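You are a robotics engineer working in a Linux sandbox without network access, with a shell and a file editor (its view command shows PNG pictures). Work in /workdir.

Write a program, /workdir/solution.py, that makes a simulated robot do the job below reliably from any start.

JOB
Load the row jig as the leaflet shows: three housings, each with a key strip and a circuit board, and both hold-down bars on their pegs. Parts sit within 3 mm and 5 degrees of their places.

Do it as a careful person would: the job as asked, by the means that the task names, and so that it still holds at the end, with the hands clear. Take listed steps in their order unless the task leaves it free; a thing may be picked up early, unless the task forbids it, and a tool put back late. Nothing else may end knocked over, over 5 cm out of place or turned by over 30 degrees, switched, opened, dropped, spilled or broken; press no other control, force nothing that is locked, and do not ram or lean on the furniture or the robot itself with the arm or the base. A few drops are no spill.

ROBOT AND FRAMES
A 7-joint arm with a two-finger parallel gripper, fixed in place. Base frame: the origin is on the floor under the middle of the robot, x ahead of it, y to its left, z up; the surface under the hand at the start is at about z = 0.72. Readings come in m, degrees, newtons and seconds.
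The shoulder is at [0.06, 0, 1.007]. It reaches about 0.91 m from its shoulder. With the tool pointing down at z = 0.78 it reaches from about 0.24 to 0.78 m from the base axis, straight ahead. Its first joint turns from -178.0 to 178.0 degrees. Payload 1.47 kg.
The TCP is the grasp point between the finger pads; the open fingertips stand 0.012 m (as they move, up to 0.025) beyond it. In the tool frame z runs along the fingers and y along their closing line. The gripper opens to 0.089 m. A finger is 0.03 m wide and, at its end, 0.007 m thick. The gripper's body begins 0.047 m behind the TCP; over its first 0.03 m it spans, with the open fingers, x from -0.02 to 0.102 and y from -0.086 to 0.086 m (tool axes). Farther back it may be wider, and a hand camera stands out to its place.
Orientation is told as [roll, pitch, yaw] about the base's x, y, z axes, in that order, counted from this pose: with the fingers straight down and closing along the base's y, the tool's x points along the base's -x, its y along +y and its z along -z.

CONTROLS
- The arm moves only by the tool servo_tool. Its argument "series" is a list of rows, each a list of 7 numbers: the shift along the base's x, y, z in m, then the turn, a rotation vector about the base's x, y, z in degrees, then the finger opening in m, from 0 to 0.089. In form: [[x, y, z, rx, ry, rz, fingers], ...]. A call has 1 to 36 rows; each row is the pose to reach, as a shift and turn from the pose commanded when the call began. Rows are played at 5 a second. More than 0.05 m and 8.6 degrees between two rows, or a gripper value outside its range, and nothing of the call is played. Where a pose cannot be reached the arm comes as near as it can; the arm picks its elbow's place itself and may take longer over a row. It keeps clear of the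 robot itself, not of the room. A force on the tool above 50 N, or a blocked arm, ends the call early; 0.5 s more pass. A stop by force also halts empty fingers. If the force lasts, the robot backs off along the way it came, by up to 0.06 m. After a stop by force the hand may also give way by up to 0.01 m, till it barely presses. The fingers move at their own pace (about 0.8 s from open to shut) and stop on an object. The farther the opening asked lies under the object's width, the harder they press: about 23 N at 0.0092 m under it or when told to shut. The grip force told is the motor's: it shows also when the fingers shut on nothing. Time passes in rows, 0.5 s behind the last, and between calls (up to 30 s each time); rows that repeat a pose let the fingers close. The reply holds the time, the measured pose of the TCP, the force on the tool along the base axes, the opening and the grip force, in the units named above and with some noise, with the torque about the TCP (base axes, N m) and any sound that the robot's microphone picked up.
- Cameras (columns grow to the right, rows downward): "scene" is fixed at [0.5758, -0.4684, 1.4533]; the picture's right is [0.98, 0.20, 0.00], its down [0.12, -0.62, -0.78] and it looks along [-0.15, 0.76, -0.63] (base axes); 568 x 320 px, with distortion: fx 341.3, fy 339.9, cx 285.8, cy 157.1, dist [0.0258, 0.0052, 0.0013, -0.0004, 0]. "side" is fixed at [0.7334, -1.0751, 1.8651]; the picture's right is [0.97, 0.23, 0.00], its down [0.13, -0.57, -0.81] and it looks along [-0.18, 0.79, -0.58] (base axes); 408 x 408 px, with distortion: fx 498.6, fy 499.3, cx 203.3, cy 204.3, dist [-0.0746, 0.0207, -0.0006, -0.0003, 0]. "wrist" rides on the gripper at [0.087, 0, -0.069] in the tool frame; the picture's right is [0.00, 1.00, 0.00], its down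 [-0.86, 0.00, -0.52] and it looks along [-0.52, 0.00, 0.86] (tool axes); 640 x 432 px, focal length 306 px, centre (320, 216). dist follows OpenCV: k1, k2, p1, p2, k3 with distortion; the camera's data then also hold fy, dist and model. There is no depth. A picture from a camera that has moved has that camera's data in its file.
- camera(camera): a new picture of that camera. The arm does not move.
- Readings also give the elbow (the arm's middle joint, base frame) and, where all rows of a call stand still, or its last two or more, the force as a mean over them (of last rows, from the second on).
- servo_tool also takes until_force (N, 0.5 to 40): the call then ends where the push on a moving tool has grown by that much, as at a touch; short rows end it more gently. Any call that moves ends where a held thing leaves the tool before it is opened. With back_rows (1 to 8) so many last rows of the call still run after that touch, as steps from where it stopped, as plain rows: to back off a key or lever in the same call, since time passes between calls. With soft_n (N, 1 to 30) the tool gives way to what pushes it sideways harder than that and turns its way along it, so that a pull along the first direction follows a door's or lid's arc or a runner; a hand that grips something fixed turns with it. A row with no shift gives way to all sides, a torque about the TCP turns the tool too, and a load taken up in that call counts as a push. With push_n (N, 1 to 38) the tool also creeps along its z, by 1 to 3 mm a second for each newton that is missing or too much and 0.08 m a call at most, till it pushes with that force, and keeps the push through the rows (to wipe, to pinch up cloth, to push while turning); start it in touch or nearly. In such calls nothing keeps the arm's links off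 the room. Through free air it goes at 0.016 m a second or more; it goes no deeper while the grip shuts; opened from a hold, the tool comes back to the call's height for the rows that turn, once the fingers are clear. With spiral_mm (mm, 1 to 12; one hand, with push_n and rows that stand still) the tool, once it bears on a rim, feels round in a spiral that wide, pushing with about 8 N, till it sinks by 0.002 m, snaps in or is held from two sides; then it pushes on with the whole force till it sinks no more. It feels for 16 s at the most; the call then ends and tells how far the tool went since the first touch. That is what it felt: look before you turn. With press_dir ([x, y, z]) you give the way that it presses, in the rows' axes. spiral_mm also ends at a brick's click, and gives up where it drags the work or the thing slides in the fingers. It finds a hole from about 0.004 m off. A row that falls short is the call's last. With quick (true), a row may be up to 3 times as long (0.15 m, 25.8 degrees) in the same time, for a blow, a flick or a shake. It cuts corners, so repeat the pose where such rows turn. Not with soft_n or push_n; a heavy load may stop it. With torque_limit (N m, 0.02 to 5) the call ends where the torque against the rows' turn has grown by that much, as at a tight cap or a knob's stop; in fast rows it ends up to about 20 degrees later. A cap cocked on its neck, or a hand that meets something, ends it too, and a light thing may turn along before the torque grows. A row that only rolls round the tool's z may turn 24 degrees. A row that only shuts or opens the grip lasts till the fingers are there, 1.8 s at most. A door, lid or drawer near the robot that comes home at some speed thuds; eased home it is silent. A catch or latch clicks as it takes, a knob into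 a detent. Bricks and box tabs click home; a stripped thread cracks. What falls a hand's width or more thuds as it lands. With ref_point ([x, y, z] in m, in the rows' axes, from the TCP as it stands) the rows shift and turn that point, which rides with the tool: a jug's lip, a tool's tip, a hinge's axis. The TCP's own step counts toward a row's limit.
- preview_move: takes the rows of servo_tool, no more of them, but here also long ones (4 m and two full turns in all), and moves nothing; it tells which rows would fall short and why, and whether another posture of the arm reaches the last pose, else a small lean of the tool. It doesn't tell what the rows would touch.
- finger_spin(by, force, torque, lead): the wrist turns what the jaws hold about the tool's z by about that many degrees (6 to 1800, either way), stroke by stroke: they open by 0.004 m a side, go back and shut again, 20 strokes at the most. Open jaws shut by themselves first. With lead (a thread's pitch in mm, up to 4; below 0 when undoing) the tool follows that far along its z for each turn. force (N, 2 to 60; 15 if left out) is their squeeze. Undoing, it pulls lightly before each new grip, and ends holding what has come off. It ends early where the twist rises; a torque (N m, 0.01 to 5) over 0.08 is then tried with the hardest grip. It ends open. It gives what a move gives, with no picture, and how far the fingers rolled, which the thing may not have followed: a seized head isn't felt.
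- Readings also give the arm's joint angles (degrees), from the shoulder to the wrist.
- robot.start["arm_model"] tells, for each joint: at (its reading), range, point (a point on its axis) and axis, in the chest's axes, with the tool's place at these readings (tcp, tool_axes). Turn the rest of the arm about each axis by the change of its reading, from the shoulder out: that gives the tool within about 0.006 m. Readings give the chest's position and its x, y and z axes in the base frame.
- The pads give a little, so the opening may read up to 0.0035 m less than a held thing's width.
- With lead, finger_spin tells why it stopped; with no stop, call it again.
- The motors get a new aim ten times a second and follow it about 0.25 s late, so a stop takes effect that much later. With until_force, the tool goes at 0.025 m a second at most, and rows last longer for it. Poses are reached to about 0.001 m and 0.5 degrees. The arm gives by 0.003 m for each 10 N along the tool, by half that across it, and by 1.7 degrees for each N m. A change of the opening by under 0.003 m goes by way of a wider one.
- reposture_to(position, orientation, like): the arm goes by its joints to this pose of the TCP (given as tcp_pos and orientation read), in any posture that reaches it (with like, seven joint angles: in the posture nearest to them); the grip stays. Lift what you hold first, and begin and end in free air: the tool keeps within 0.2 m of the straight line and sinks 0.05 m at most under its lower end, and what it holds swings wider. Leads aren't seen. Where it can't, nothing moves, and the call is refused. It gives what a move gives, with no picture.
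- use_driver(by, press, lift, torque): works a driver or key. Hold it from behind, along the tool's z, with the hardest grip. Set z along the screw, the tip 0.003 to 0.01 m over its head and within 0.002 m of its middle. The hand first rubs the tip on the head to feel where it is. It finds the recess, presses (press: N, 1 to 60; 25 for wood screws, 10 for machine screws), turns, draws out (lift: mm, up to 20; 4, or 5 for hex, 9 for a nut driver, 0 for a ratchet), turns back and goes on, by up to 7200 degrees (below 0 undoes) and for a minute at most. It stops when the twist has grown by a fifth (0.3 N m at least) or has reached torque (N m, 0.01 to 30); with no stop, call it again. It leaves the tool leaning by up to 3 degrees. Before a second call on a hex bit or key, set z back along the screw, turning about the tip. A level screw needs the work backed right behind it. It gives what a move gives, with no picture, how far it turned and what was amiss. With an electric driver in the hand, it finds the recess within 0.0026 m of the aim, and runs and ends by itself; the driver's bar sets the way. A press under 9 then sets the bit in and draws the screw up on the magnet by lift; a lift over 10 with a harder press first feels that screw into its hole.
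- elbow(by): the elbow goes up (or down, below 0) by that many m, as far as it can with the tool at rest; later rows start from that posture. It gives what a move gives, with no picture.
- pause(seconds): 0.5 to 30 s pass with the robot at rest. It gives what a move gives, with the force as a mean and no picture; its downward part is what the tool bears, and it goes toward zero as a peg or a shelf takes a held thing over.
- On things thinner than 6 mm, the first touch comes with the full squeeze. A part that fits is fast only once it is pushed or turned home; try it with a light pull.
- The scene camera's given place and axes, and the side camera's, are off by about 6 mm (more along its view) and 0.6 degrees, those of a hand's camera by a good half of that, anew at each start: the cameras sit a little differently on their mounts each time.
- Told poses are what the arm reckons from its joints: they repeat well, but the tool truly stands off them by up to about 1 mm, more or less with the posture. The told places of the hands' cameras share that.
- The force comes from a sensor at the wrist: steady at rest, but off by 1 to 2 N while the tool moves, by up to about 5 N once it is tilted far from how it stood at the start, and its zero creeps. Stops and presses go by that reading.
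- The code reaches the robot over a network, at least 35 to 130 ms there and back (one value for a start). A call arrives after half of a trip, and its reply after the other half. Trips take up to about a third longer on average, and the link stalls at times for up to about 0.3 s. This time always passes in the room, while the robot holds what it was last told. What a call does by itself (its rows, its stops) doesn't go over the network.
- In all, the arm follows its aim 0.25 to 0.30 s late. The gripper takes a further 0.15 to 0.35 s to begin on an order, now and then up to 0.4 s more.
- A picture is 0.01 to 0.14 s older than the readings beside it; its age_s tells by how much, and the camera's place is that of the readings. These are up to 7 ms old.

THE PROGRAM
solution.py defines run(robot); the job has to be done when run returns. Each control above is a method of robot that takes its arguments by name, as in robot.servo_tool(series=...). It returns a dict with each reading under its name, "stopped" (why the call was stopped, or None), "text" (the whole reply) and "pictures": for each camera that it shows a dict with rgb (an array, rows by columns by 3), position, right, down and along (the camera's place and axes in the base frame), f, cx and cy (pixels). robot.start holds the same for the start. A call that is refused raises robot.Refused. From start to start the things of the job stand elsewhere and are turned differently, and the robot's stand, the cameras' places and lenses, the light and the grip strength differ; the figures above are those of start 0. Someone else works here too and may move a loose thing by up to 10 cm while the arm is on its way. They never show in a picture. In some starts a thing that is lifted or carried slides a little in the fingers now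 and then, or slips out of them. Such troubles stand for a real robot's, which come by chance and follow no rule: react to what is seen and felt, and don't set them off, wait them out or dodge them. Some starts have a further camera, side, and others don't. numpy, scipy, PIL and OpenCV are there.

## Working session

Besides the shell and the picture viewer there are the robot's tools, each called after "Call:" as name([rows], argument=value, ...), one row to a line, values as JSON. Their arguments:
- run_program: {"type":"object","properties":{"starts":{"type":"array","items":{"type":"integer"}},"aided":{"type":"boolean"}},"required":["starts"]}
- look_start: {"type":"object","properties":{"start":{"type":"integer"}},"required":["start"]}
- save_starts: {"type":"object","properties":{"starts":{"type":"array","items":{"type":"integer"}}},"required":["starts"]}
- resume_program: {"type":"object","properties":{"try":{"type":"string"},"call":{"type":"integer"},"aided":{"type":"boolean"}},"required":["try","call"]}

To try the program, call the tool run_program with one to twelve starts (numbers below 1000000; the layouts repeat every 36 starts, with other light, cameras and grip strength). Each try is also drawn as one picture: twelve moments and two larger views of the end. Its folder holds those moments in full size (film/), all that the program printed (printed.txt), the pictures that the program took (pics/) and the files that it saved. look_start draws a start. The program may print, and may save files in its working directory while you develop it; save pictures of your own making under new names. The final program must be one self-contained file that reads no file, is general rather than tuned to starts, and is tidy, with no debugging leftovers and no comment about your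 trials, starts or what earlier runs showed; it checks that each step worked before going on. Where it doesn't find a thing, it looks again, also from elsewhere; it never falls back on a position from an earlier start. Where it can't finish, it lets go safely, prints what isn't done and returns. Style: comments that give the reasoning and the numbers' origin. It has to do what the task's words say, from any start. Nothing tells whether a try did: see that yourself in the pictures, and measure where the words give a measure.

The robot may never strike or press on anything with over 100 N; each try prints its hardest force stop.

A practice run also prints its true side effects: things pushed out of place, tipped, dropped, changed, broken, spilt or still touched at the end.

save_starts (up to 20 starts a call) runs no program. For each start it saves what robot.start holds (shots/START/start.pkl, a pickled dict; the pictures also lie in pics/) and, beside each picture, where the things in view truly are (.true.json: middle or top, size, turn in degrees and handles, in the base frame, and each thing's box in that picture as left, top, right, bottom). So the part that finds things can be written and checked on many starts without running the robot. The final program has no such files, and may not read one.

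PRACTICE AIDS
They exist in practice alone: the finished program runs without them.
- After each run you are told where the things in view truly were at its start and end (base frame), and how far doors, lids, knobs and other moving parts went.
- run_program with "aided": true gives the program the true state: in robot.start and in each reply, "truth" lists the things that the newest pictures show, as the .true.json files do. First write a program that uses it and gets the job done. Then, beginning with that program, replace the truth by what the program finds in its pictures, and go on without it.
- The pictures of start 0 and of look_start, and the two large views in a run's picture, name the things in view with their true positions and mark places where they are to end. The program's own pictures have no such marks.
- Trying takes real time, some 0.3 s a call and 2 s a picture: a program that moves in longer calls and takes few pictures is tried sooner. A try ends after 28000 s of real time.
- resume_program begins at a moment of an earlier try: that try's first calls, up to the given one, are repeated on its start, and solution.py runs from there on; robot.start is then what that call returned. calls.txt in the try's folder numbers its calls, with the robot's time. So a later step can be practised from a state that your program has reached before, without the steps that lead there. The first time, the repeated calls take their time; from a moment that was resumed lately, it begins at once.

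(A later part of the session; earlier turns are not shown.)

View /workdir/view/a.png

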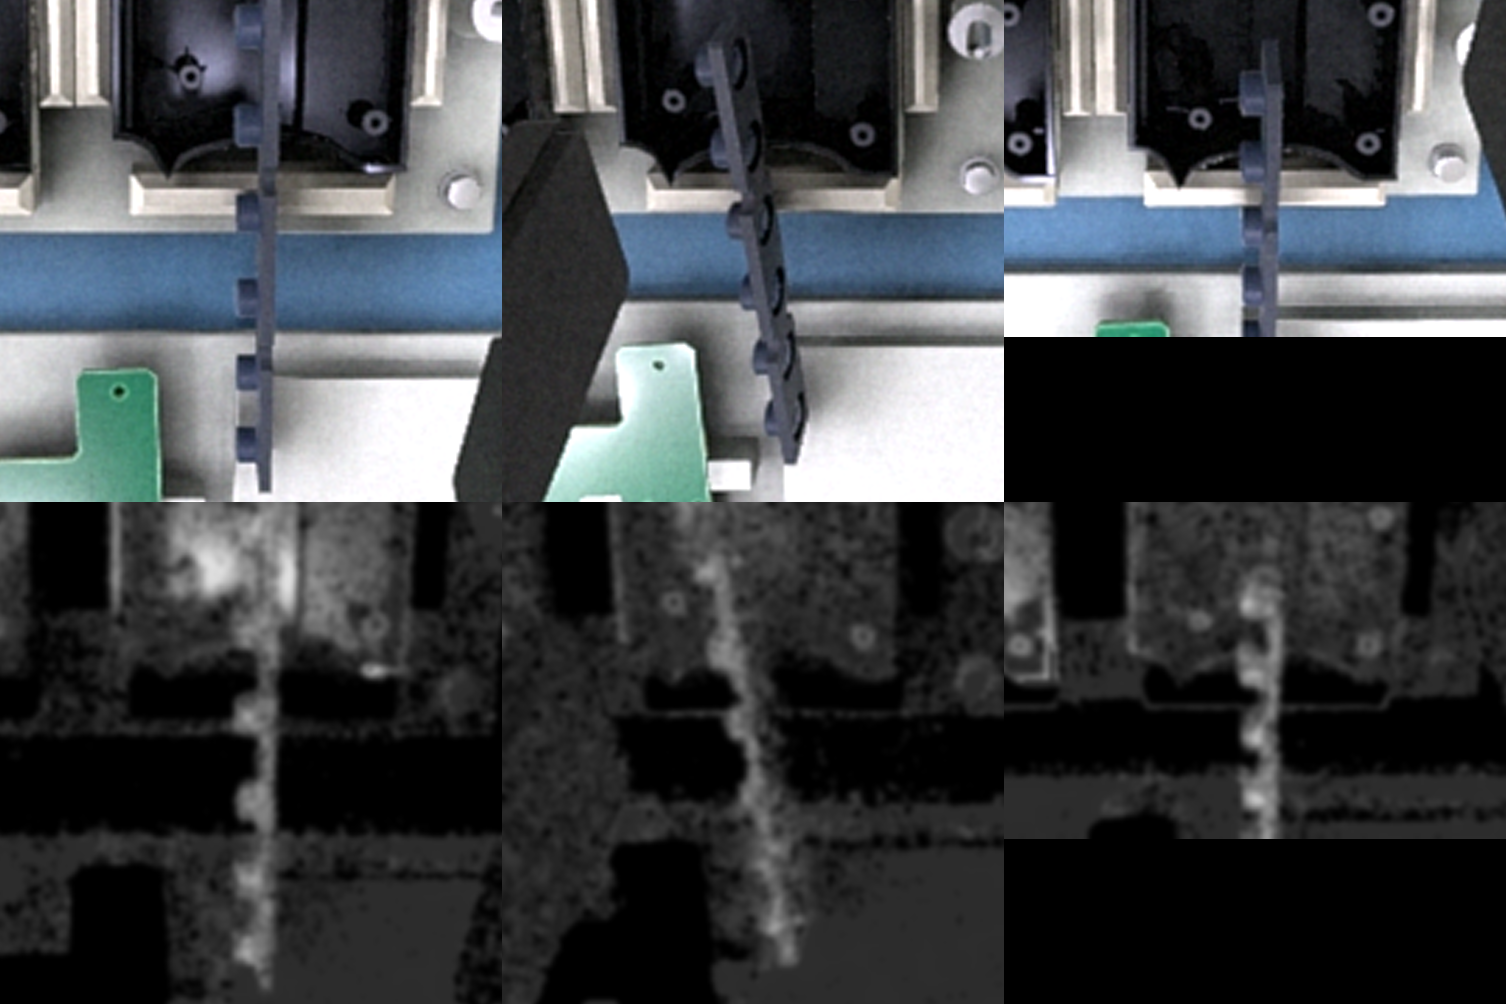

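```bash
cd /workdir/dev; ls; wc -l core.py arm.py job.py; cat core.py
```

```text
a412.py
a412b.py
a528.py
a528b.py
a67.py
a67b.py
arm.py
arm_v10.py
arm_v11.py
arm_v2.py
arm_v3.py
arm_v7.py
arm_v9.py
b2.py
b3.py
b4.py
b5.py
b5x.py
b6.py
b7.py
b8.py
b9.py
ba.py
base.py
boards.pkl
brief.py
cfg.py
cfg2.py
cfg3.py
cfg4.py
core.py
core_meas.py
core_v1.py
core_v10.py
core_v11.py
core_v2.py
core_v3.py
core_v4.py
core_v5.py
core_v7.py
core_v9.py
data.pkl
dbg.py
drops.py
e.py
e1.py
e10.py
e11.py
e12.py
e13.py
e14.py
e15.py
e16.py
e2.py
e3.py
e4.py
e5.py
e6.py
e7.py
e8.py
e9.py
ed.py
final_v10.py
fk.py
g1.py
gain317.py
geo.py
hous.pkl
inj.sh
inject.py
inject2.py
job.py
job_v1.py
job_v10.py
job_v11.py
job_v2.py
job_v3.py
job_v4.py
job_v5.py
job_v6.py
job_v7.py
job_v8.py
job_v9.py
lg.sh
lib.py
log.txt
m1.py
m2.py
meanboard.npy
meas.py
mk.sh
mkboards.py
mkdata.py
mont.py
p1.py
p2.py
p3.py
p4.py
pics.py
prof.py
quiet.py
res400.py
sheet.py
st.py
state.py
summ.sh
t1.py
t10.py
t11.py
t12.py
t13.py
t2.py
t20.py
t21.py
t22.py
t23.py
t3.py
t30.py
t31.py
t32.py
t4.py
t5.py
t6.py
t7.py
t8.py
t9.py
trace.py
un.py
v1.py
vw.py
x1.py
x1run.py
x2.py
x4.py
x528.py
  556 core.py
  125 arm.py
  760 job.py
 1441 total
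"""Loads the row jig: three housings, a key strip and a circuit board in each, then both hold-down bars.

There is no depth camera, so every thing is found and measured by laying a model of its edges onto pictures
from the hand camera. The models' dimensions are measured off the jig and the parts themselves; where these
stand is always taken from the pictures. A part is measured where it lies, again in the fingers together with
its place, and once more after it is let go. Only then does the next step begin; a part that was moved, slid,
fell or did not seat is looked for and taken anew.

Lengths are in m and angles in radians, except in the tables, which say so.
"""
import copy
from collections import namedtuple
from itertools import product

import cv2
import numpy as np
from scipy.spatial.transform import Rotation

MM = 0.001
DEG = np.pi / 180
BENCH = 0.72            # height of the work surface, from the robot's data


# ---------------------------------------------------------------- poses (4 x 4)

def pose(xyz=(0, 0, 0), turn=(0, 0, 0)):
    """A pose from a place and a rotation vector."""
    T = np.eye(4)
    T[:3, :3] = Rotation.from_rotvec(turn).as_matrix()
    T[:3, 3] = xyz
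    return T


def flat(x, y, z, yaw=0.0):
    return pose((x, y, z), (0, 0, yaw))


def mm(x, y, z):
    return pose((x * MM, y * MM, z * MM))


inv = np.linalg.inv


def apply(T, points):
    return np.asarray(points, float) @ T[:3, :3].T + T[:3, 3]


def turn_of(T):
    return Rotation.from_matrix(T[:3, :3]).as_rotvec()


def yaw_of(T):
    return np.arctan2(T[1, 0], T[0, 0])


def roll_of(T):
    return np.arctan2(T[2, 1], T[2, 2])


def rolled(T, angle):
    """Strips and bars roll about their long axis, which lies 5 mm over their origin."""
    return T @ mm(0, 0, 5) @ pose(turn=(angle, 0, 0)) @ mm(0, 0, -5)


def tilt_of(T):
    return np.arccos(np.clip(T[2, 2], -1, 1))


def wrap(angle):
    return (angle + np.pi) % (2 * np.pi) - np.pi


def apart(A, B):
    """Distance and angle between two poses."""
    D = inv(A) @ B
    return np.linalg.norm(D[:3, 3]), np.linalg.norm(turn_of(D))


# ---------------------------------------------------------------- the hand

# The tool with its fingers straight down, as the robot counts orientations.
DOWN = pose(turn=(0, np.pi, 0))
# The wrist camera (right, down, along) in the tool frame, as the robot tells it.
MOUNT = np.array([[0, -0.8560, -0.5169, 0.0866],
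                  [1, 0, 0, 0],
                  [0, -0.5169, 0.8560, -0.0694],
                  [0, 0, 0, 1]])


def tip_length(opening):
    """How far the fingertips stand beyond the TCP. They swing on 55 mm links,
    which gives the stated 12 mm when open and 25 mm when nearly shut."""
    return np.sqrt(0.055 ** 2 - (opening / 2 - 0.009) ** 2) - 0.030


def finger_boxes(opening):
    """What the fingers and their links hide, in the tool frame, with a margin."""
    w, tip = opening / 2 / MM, tip_length(opening) / MM
    side = [(-17, 17, w - 0.7, w + 8.5, tip - 60, tip + 1), (-17, 17, w, w + 14, tip - 60, tip - 14),
            (-20, 20, w, w + 26, tip - 70, tip - 38), (-20, 20, min(w, 20), 80, -70, tip - 50)]
    other = [(x0, x1, -y1, -y0, z0, z1) for x0, x1, y0, y1, z0, z1 in side]
    return np.array(side + other) * MM


def hidden(points, eye, boxes):
    """Which points have one of the boxes (x0, x1, y0, y1, z0, z1) between them and the eye."""
    if not len(boxes):
        return np.zeros(len(points), bool)
    ray = (eye - points)[:, None] + 1e-12
    a = (boxes[:, 0::2] - points[:, None]) / ray
    b = (boxes[:, 1::2] - points[:, None]) / ray
    enter, leave = np.minimum(a, b).max(2), np.maximum(a, b).min(2)
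    return ((enter < leave) & (leave > 0) & (enter < 1)).any(1)


# ---------------------------------------------------------------- pictures

class View:
    """A picture with its camera's pose. For the wrist camera, `fix` is the error of its mount
    and `gain` undoes its colour cast."""

    def __init__(self, picture, opening=None, fix=np.eye(4), gain=(1, 1, 1)):
        self.rgb = np.float32(np.asarray(picture['rgb']) * gain)
        self.told = np.eye(4)
        axes = np.array([picture['right'], picture['down'], picture['along']]).T
        self.told[:3, :3] = Rotation.from_matrix(axes).as_matrix()
        self.told[:3, 3] = picture['position']
        self.camera = self.told @ fix
        self.focal = np.array([picture['f'], picture.get('fy', picture['f'])])
        # The told centre counts from the picture's corner, arrays from the first pixel's middle.
        self.centre = np.array([picture['cx'], picture['cy']]) - 0.5
        self.dist = picture.get('dist')
        self.tool = self.told @ inv(MOUNT)
        self.blockers = [] if opening is None else [(self.tool, finger_boxes(opening))]
        self.layers = {}

    def project(self, points, camera=None):
        q = apply(inv(self.camera if camera is None else camera), points)
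        xy = q[..., :2] / np.maximum(q[..., 2:], 0.005)
        if self.dist is not None:
            k1, k2, p1, p2, k3 = self.dist
            x, y = xy[..., 0], xy[..., 1]
            r2 = np.minimum(x * x + y * y, 1.5)
            radial = 1 + r2 * (k1 + r2 * (k2 + r2 * k3))
            xy = np.stack([x * radial + 2 * p1 * x * y + p2 * (r2 + 2 * x * x),
                           y * radial + 2 * p2 * x * y + p1 * (r2 + 2 * y * y)], -1)
        return xy * self.focal + self.centre

    def shows(self, points, border=4):
        """Which points lie in the picture and not behind the hand or what it holds."""
        uv = self.project(points)
        size = np.array(self.rgb.shape[1::-1])
        seen = ((uv > border) & (uv < size - 1 - border)).all(1)
        for frame, boxes in self.blockers:
            back = inv(frame)
            seen[seen] = ~hidden(apply(back, points[seen]), apply(back, self.camera[:3, 3]), boxes)
        return seen

    def layer(self, name):
        """One number per pixel in which a kind of edge stands out."""
        if name not in self.layers:
            r, g, b = np.moveaxis(cv2.GaussianBlur(self.rgb, (0, 0), 0.7), 2, 0)
            total = r + g + b + 40
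            self.layers[name] = {
                'light': lambda: 12 * np.sqrt(total / 3),       # the root lifts the black housings
                'green': lambda: 1.3 * (g - (r + b) / 2),
                'red': lambda: r - (g + b) / 2,
                'blue': lambda: b - r,
                # The strips are dark, and bluish without the bench's green; the tint is faint, so it is smoothed.
                'violet': lambda: cv2.GaussianBlur(
                    3 * np.clip(b - g - 1.5 * np.abs(g - r), -5, np.float32(20) * (total < 420)), (0, 0), 1),
            }[name]()
        return self.layers[name]


def sample(image, uv):
    uv = np.asarray(uv, np.float32)
    return cv2.remap(image, uv[..., 0], uv[..., 1], cv2.INTER_LINEAR, borderMode=cv2.BORDER_REPLICATE)


# ---------------------------------------------------------------- edge models

ROUGH, FINE = 1, 2      # an edge serves to find a thing from afar, to measure it closely, or both


class Shape:
    """A thing as points on its visible edges, and boxes that it fills; given in mm.

    Each edge point knows its outward direction, the layer in which it shows, and whether that
    layer is higher (+1) or lower (-1) inside, or either (0). `skirt` is the height of a wall
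    under the edge that looks like the top: seen from outside, the wall's foot is the outline.
    """

    def __init__(self):
        self.rows = []
        self.boxes = np.zeros((0, 6))
        self.colour = None
        self.sides = [(np.eye(4), self)]

    def other_side(self, *turns):
        """A new shape for what this one shows when it lies on another side: the side on which z points up
        in a frame that is turned by one of these (yaw, roll), in degrees."""
        side = Shape()
        self.sides += [(flat(0, 0, 0, yaw * DEG) @ pose(turn=(roll * DEG, 0, 0)), side) for yaw, roll in turns]
        return side

    def upper_side(self, T):
        return max(self.sides, key=lambda side: (T @ side[0])[2, 2])

    def add(self, xy, out, z, layer='light', sign=1, skirt=0, use=ROUGH | FINE):
        for p, n in zip(xy, out):
            self.rows.append(((p[0] * MM, p[1] * MM, z * MM), (n[0], n[1], 0), layer, sign, skirt * MM, use))
        self.points, self.out, self.layer, self.sign, self.skirt, self.use = map(np.array, zip(*self.rows))

    def path(self, corners, z, step=5, **look):
        """Straight edges through corners that are listed counter-clockwise."""
        corners = np.array(corners, float)
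        for a, b in zip(corners, corners[1:]):
            length = np.linalg.norm(b - a)
            count = max(1, round(length / step))
            out = (b - a)[::-1] * (1, -1) / length
            self.add([a + (b - a) * (k + 0.5) / count for k in range(count)], [out] * count, z, **look)

    def rectangle(self, x, y, half_x, half_y, z, **look):
        self.path([(x + i * half_x, y + j * half_y) for i, j in ((-1, -1), (1, -1), (1, 1), (-1, 1), (-1, -1))],
                  z, **look)

    def circle(self, x, y, radius, z, count=10, use=FINE, **look):
        angle = (np.arange(count) + 0.5) * 2 * np.pi / count
        out = np.c_[np.cos(angle), np.sin(angle)]
        self.add((x, y) + radius * out, out, z, use=use, **look)

    def paint(self, xs, ys, z, layer, least):
        """Points on its face, where the layer is at least so high: a third of what the part's colour gives."""
        self.colour = np.array(list(product(xs, ys, [z]))) * MM, layer, least

    def solid(self, x, y, half_x, half_y, z0, z1):
        self.boxes = np.vstack([self.boxes, np.array([x - half_x, x + half_x, y - half_y, y + half_y, z0, z1]) * MM])


def jig_shape():
    """Origin: on the bench under the middle nest; y points away from the label, to the back."""
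    s = Shape()
    s.rectangle(0, -0.8, 151.8, 152.8, 10.2, step=10, layer='blue', sign=-1, skirt=10)
    s.rectangle(0, -144.1, 60, 9, 10.8, step=8, use=FINE)         # the label
    s.solid(0, -0.8, 151, 152, 0, 9.7)
    for side in (-1, 1):
        guides = [(side * 137.8, y + 1.2, 5.2, 32) for y in (-88, 0, 88)]
        guides += [(side * 94, y, 22, half) for y, half in ((-127.5, 4.2), (-44, 8.6), (44, 8.6), (127.5, 4.2))]
        for x, y, half_x, half_y in guides:
            s.rectangle(x, y, half_x, half_y, 24.8, step=10, use=FINE)
            s.solid(x, y, half_x - 0.5, half_y - 0.5, 10, 24.3)
            s.solid(x, y, half_x - 3, half_y - 3, 24, 29)           # its tapered top
        for y in (-143.7, 142.1):
            s.circle(side * 93.5, y, 7, 31.2, sign=0)
            s.solid(side * 93.5, y, 4.5, 4.5, 10, 30)
            s.solid(side * 93.5, y, 2, 2, 30, 55)                   # the peg
    return s


def housing_shape():
    """Origin: under the middle; the row of key holes lies toward +y."""
    s = Shape()
    end = [(122, -34.5), (124, -26), (131, -22), (123, -10), (121, 0), (122, 12), (130, 24), (130, 34.5)]
    s.path(end + [(-x, y) for x, y in end[::-1]] + end[:1], 20, step=10, sign=-1, use=ROUGH)
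    for side in (-1, 1):
        s.path([(-115 * side, -32.8 * side), (115 * side, -32.8 * side)], 19.7, step=10, sign=-1, use=FINE)
        for x, y in ((23.2, 28.3), (23.2, 13.8), (69, 21.8), (36.45 + side * 0.75, -12.6)):     # the board's bosses
            s.circle(side * x, y, 2.55, 14.4)
            s.solid(side * x, y, 1.5, 1.5, 9, 13.9)
        s.solid(0, side * 33.6, 125, 0.5, 0, 19)
        s.solid(side * 124, 0, 0.5, 33, 0, 17)
    for x, y, z in ((-109.7, 27.7, 27.3), (-79.8, 27.8, 29.3), (79.1, 25.9, 29.6), (118.2, 26.4, 22.6),
                    (107.4, -16.6, 28.5), (-107.9, -13.6, 30.1), (-56.7, -13.6, 30.4)):      # tall posts
        s.circle(x, y, 2.85, z)
        s.solid(x, y, 1.9, 1.9, 9, z - 0.5)
    s.path([(35, 8.4), (-35, 8.4)], 12.1, use=FINE)                 # the display's frame
    s.solid(0, -11, 34, 18.5, 0, 11.5)
    s.solid(0, 0, 120, 32, 0, 3)
    return s


def strip_shape():
    """Origin: level with the tips of the keys, which point down."""
    s = Shape()
    s.rectangle(0, 0, 65.6, 8, 8.7, layer='violet', use=ROUGH)
    for side in (-1, 1):
        for a, b in ((-63, -28), (-18, 18), (28, 63)):              # the edge between the notches
            s.path([(side * a, -side * 8), (side * b, -side * 8)], 8.7, sign=0, skirt=2, use=FINE)
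        s.path([(side * 65.6, -side * 6), (side * 65.6, side * 6)], 8.7, step=3, sign=0, skirt=2, use=FINE)
    for x in (-56.1, -33.45, -11.4, 11.4, 33.45, 56.1):
        s.circle(x, 0, 6.15, 8.8, count=12, sign=-1)                # the hollow behind a key
    s.paint((-45, -22, 0, 22, 45), (-2, 0, 2), 8.7, 'violet', 9)
    s.solid(0, 0, 64, 6.5, 6.5, 8.2)
    s.solid(0, 0, 60, 3, 0, 6.5)
    return s


def board_shape():
    """Origin: in the top face; the wings lie toward +y, the connectors toward +x."""
    s = Shape()
    for line in ([(70, 29.5), (-70, 29.5)], [(-40, -29.5), (44, -29.5)], [(-71, 8.6), (-53, 8.6)],
                 [(58, 8.6), (71, 8.6)]):
        s.path(line, 0, layer='green')
    # The long edges fit just as well when shifted along themselves; the short ones and the holes have to outweigh them.
    for line in ([(73.8, 11), (73.8, 27)], [(-74.1, 27), (-74.1, 11)], [(-49.2, 5), (-49.2, -21)],
                 [(-48.2, -23.6), (-43.2, -28.6)]):
        s.path(line, 0, step=2.5, layer='green')
    for x, y in ((-68.1, 19.9), (69.6, 19.9), *product((-22.7, 23.7), (12, 26.5)),
                 *product((-35.2, 1.7, 37.7), [-14.5])):
        s.circle(x, y, 1.35, 0, count=6, layer='green', sign=-1)
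    s.rectangle(-2.3, -1, 25.2, 5.95, 0.3, layer='green', sign=-1)   # the label
    s.paint(range(-40, 41, 10), (-18, 15, 24), 0, 'green', 14)
    s.solid(49.5, -3, 2.7, 14.5, 0.3, 6.2)
    s.solid(0, 0, 47, 28, -1.5, -0.3)
    s.solid(0, 0, 20, 10, -4, -1.5)
    s.solid(0, 19, 72, 9, -1.5, -0.3)
    return s


def bar_shape():
    """Origin: under the knob; x along the bar."""
    s = Shape()
    under, tipped = s.other_side((0, 180)), s.other_side((0, 90), (180, 90))
    for side in (-1, 1):
        for face, z in ((s, 10), (under, 0)):
            for a, b in ((-150, -14), (14, 150)):
                face.path([(side * a, -side * 7.9), (side * b, -side * 7.9)], z, step=8, layer='red')
            face.path([(side * 151.8, -side * 6), (side * 151.8, side * 6)], z, step=3, layer='red')
            face.circle(side * 143, 0, 3.4, z, layer='red', sign=-1)
        tipped.path([(-150 * side, 5 - 5 * side), (150 * side, 5 - 5 * side)], 7.9, step=12, layer='red')
        tipped.path([(151.8 * side, 5 - 4 * side), (151.8 * side, 5 + 4 * side)], 7.9, step=1.5, layer='red')
        # Only the knob, or its absence, tells which way up the bar is; so these edges get many points.
        tipped.path([(8.9 * side, 17), (8.9 * side, 28)], 0, step=0.7, sign=0, use=FINE)
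        under.path([(-14 * side, -7.9 * side), (14 * side, -7.9 * side)], 0, step=0.7, layer='red', use=FINE)
    s.circle(0, 0, 8.9, 29.8, count=16, sign=0)
    s.paint(range(-135, 136, 10), [0], 5, 'red', 40)                # on its axis, to serve for every side
    s.solid(0, 0, 7, 7, 11, 29)
    s.solid(0, 0, 151, 7, 0, 9.5)
    return s


# ---------------------------------------------------------------- finding and measuring

def match_edges(shape, T, view, span, use):
    """Looks across each visible edge point, `span` pixels either way, for the picture's edge.
    Gives the points, their normals in the picture, the edges found and how clear these are."""
    eye = apply(inv(T), view.camera[:3, 3])
    points = shape.points.copy()
    points[:, 2] -= shape.skirt * (((eye - points) * shape.out).sum(1) > 0)
    seen = (shape.use & use > 0) & view.shows(apply(T, points)) & ~hidden(points, eye, shape.boxes)
    points, out, layer, sign = points[seen], shape.out[seen], shape.layer[seen], shape.sign[seen, None]
    uv = view.project(apply(T, points))
    along = view.project(apply(T, points + np.cross((0, 0, 0.1 * MM), out))) - uv
    along /= np.linalg.norm(along, axis=1, keepdims=True) + 1e-12
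    normal = along[:, ::-1] * (1, -1)
    normal *= np.sign(((view.project(apply(T, points + 0.1 * MM * out)) - uv) * normal).sum(1, keepdims=True))
    steps = np.arange(-np.ceil(span) - 1.5, np.ceil(span) + 1.6, 0.5)
    profile = np.zeros((len(points), len(steps)))
    for name in set(layer):
        mine = layer == name
        line = uv[mine, None] + normal[mine, None] * steps[:, None]
        profile[mine] = np.mean([sample(view.layer(name), line + k * along[mine, None]) for k in (-1.2, 0, 1.2)], 0)
    fall = (profile[:, :-4] - profile[:, 4:]) / 2
    fall = np.where(sign == 0, np.abs(fall), fall * sign)
    left, mid, right, steps = fall[:, :-2], fall[:, 1:-1], fall[:, 2:], steps[3:-3]
    # Of several edges a strong and near one wins; the root keeps a far, glaring one from winning.
    merit = np.sqrt(np.maximum(mid, 0)) * ((mid >= left) & (mid > right)) * np.exp(-0.7 * (steps / span) ** 2)
    rows, best = np.arange(len(points)), merit.argmax(1)
    a, b, c = left[rows, best], mid[rows, best], right[rows, best]
    offset = steps[best] + 0.25 * np.clip((a - c) / np.minimum(a - 2 * b + c, -1e-6), -1, 1)
    # Grain gives slopes of about 1 a pixel; from 4 on an edge counts fully.
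    clear = np.clip((b - 1.0) / 3.0, 0, 1) * (merit[rows, best] > 0)
    return points, normal, uv + normal * offset[:, None], clear, sign[:, 0]


# score: the share of the visible edge points that lie on an edge; seen: how many of all are visible
Fit = namedtuple('Fit', 'pose score seen')

# How far a pose may be from its guess (one sigma): shifts along and turns about the thing's own axes.
LYING = np.array([10 * MM, 10 * MM, 0.5 * MM, 0.2 * DEG, 0.2 * DEG, 5 * DEG])
LOOSE = np.array([10 * MM, 10 * MM, 5 * MM, 5 * DEG, 5 * DEG, 5 * DEG])
# The stated error of the hand camera's mount, which is largest along its view.
MOUNT_SLACK = np.array([3 * MM, 3 * MM, 8 * MM, 0.4 * DEG, 0.4 * DEG, 0.4 * DEG])


def fit(shape, guess, views, slack=LYING, spans=((6, ROUGH), (3, ROUGH), (3, FINE), (2, FINE), (1.5, FINE)),
        mount=False):
    """Moves the shape from the guess until its edges lie on those in the pictures, searching in ever
    narrower spans. With `mount` the views' common mounting error is fitted too, and set in them."""
    slack = np.r_[slack, MOUNT_SLACK] if mount else slack
    slack = np.r_[slack, 0.4]       # blur lets bright things look larger, by a fraction of a pixel
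    x = np.zeros(len(slack))        # in sigmas

    def state(x):
        d = x * slack
        return guess @ pose(d[:3], d[3:6]), [v.told @ pose(d[6:9], d[9:12]) if mount else v.camera for v in views]

    def misses(x):
        T, cameras = state(x)
        return np.concatenate([
            ((view.project(apply(T, points), camera) - found) * normal).sum(1) + x[-1] * slack[-1] * sign
            for view, camera, (points, normal, found, _, sign) in zip(views, cameras, matches)])

    for span, use in spans:
        matches = [match_edges(shape, state(x)[0], view, span, use) for view in views]
        clear = np.concatenate([m[3] for m in matches])
        if len(clear) < 10:
            return Fit(guess, 0.0, 0.0)
        miss = misses(x)
        slope = np.array([misses(x + 1e-3 * e) - miss for e in np.eye(len(x))]).T / 1e-3
        step = np.zeros(len(x))
        for scale in span * np.array([1, 0.6, 0.4, 0.3, 0.3]):
            # Neighbouring points err alike, so each counts as if it were good to only a pixel.
            weight = clear / (1 + ((miss + slope @ step) / scale) ** 2) ** 2
            step = np.linalg.solve(slope.T * weight @ slope + np.eye(len(x)), -slope.T * weight @ miss - x)
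        x = x + step
        T, cameras = state(x)
        for view, camera in zip(views, cameras):
            view.camera = camera
    score = np.mean(np.minimum(2 * clear, 1) * (np.abs(misses(x)) < 1))
    return Fit(T, float(score), len(clear) / np.count_nonzero(shape.use & use))


def search(shape, views, frame, half_size, yaws, cell, count):
    """Rough places of a shape that lies level in the plane of `frame`, within `half_size` of its origin.
    The pictures are laid flat at the height of the shape's outline, and the outline is tried at every
    cell and yaw against their edge directions. Gives (score, pose) for the best places."""
    rough = shape.use & ROUGH > 0
    points, out, layers = shape.points[rough], shape.out[rough] * shape.sign[rough, None], shape.layer[rough]
    margin = int(np.linalg.norm(points[:, :2], axis=1).max() / cell) + 2
    nx, ny = (np.array(half_size) / cell).astype(int)
    x, y = np.meshgrid(np.arange(-nx - margin, nx + margin + 1), np.arange(-ny - margin, ny + margin + 1))
    grid = apply(frame, np.stack([x * cell, y * cell, np.full(x.shape, np.median(points[:, 2]))], -1))
    fields, total = {name: np.zeros((2,) + x.shape, np.float32) for name in set(layers)}, 1e-4
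    for view in views:
        coarse = grid[::4, ::4]
        seen = view.shows(coarse.reshape(-1, 3)).reshape(coarse.shape[:2]).astype(np.uint8)
        seen = cv2.erode(np.kron(seen, np.ones((4, 4), np.uint8))[:x.shape[0], :x.shape[1]], np.ones((5, 5)))
        ray = view.camera[:3, 3] - grid
        weight = seen * (ray[..., 2] / np.linalg.norm(ray, axis=2)) ** 4    # steep views distort least
        total = total + weight
        for name, field in fields.items():
            image = cv2.GaussianBlur(sample(view.layer(name), view.project(grid)), (0, 0), 0.8)
            rise = np.array(np.gradient(image)[::-1])
            field -= weight * rise / (np.hypot(*rise) + 4)                  # direction counts, not contrast
    fields = {name: [cv2.GaussianBlur((f / total).astype(np.float32), (0, 0), 0.8) for f in field]
              for name, field in fields.items()}
    best = np.full((2 * ny + 1, 2 * nx + 1), -1e9, np.float32)
    best_yaw = np.zeros(best.shape)
    for yaw in yaws:
        turn = flat(0, 0, 0, yaw)
        score = np.zeros_like(best)
        cells = np.rint(apply(turn, points) / cell).astype(int) + margin
        for (i, j, _), n, name in zip(cells, apply(turn, out), layers):
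            for axis in (0, 1):
                score = cv2.scaleAdd(fields[name][axis][j:j + 2 * ny + 1, i:i + 2 * nx + 1], n[axis], score)
        best_yaw[score > best] = yaw
        best = np.maximum(best, score)
    found = []
    for _ in range(count):
        j, i = np.unravel_index(best.argmax(), best.shape)
        T = flat((i - nx) * cell, (j - ny) * cell, 0, best_yaw[j, i])
        found.append((best[j, i] / len(points), frame @ T))
        # Another of the same kind can't have its middle inside this one.
        taken = apply(T, cv2.boxPoints(cv2.minAreaRect(np.float32(points[:, :2]))) @ np.eye(2, 3))
        cv2.fillConvexPoly(best, np.int32(taken[:, :2] / cell + (nx, ny)), -1e9)
    return found


def has_colour(shape, T, views):
    """Other things have straight edges too; this asks whether the face between them is the part's."""
    if shape.colour is None:
        return True
    points, layer, least = shape.colour
    points = apply(T, points)
    values = np.concatenate([sample(v.layer(layer), v.project(points)[None])[0][v.shows(points)] for v in views])
    return len(values) > 0 and np.mean(values > least) > 0.4        # glare may whiten the rest


def masked(views, things):
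    """The views with these (shape, pose) things standing in the way."""
    views = [copy.copy(view) for view in views]
    for view in views:
        view.blockers = view.blockers + [(T, shape.boxes) for shape, T in things]
    return views


# The spans, in pixels, for a thing that is known to about 2 mm or to about 8 mm: a pixel is 0.5 to 1 mm of it.
NEAR = ((4, FINE), (3, FINE), (2, FINE), (1.5, FINE))
FAR = ((10, ROUGH), (6, ROUGH), (6, FINE), (4, FINE), (3, FINE), (2, FINE), (1.5, FINE))


def refit(shape, guess, views, slack, good, tries):
    """A fit near the guess; while that scores less than `good`, wider ones from scattered guesses."""
    frame, shape = shape.upper_side(guess)
    guess = guess @ frame
    scatter = np.random.default_rng(0).normal(size=(tries, 6)) * slack * np.linspace(0, 0.7, tries)[:, None]
    best = fit(shape, guess, views, slack, NEAR)
    for k, d in enumerate(scatter):
        if best.score >= good:
            break
        start = (best.pose if k % 2 else guess) @ pose(d[:3], d[3:])
        best = max(best, fit(shape, start, views, slack, FAR), key=lambda f: f.score)
    return best._replace(pose=best.pose @ inv(frame))


# ---------------------------------------------------------------- room to move

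def faces(boxes, step):
    """Points on the two z faces of boxes."""
    points = []
    for x0, x1, y0, y1, z0, z1 in boxes:
        x, y = (np.linspace(a, b, int((b - a) / step) + 2) for a, b in ((x0, x1), (y0, y1)))
        points.append(np.stack(np.meshgrid(x, y, (z0, z1)), -1).reshape(-1, 3))
    return np.vstack(points)


# A finger's end and its back, which thickens upward, counted from the pad's tip. The points lie so close
# that a housing's wall can't pass between those of a leaning finger.
FINGER = np.array([(x, y, -up) for x in np.linspace(-15, 15, 11) for y, up in (
    (0, 0), (3.5, 0), (7, 0), (8, 5), (9, 9), (10, 14), (13, 16), (14, 20), (15, 23), (16, 27), (17, 31), (18, 34),
    (19, 38), (25, 38))]) * MM


def finger_points(opening):
    """Points on both fingers, in the tool frame."""
    finger = FINGER + (0, opening / 2, tip_length(opening))
    return np.vstack([finger, finger * (1, -1, 1)])


# The lower face of the gripper's body and camera, from the robot's data.
BODY = np.array([(x, y, -47) for x in np.linspace(-20, 102, 13) for y in np.linspace(-86, 86, 18)]) * MM


class Relief:
    """How high the known things stand over the bench, on a 1 mm grid round the jig."""

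    HALF = np.array([800, 400])

    def __init__(self, jig, things, margin=1):
        self.back = inv(jig)
        self.height = np.zeros(2 * self.HALF + 1, np.float32)
        for shape, T in things:
            points = apply(self.back @ T, faces(shape.boxes, 1.5 * MM))
            np.maximum.at(self.height, self.cells(points), np.float32(points[:, 2]))
        self.height = cv2.dilate(self.height, np.ones((2 * margin + 1,) * 2))

    def cells(self, points):
        return tuple(np.clip(np.rint(points[:, :2] / MM).astype(int) + self.HALF, 0, 2 * self.HALF).T)

    def depth(self, T, points):
        """By how much a body at T, given by points on it, has to rise to be clear."""
        points = apply(self.back @ T, points)
        return (self.height[self.cells(points)] - points[:, 2]).max()
```

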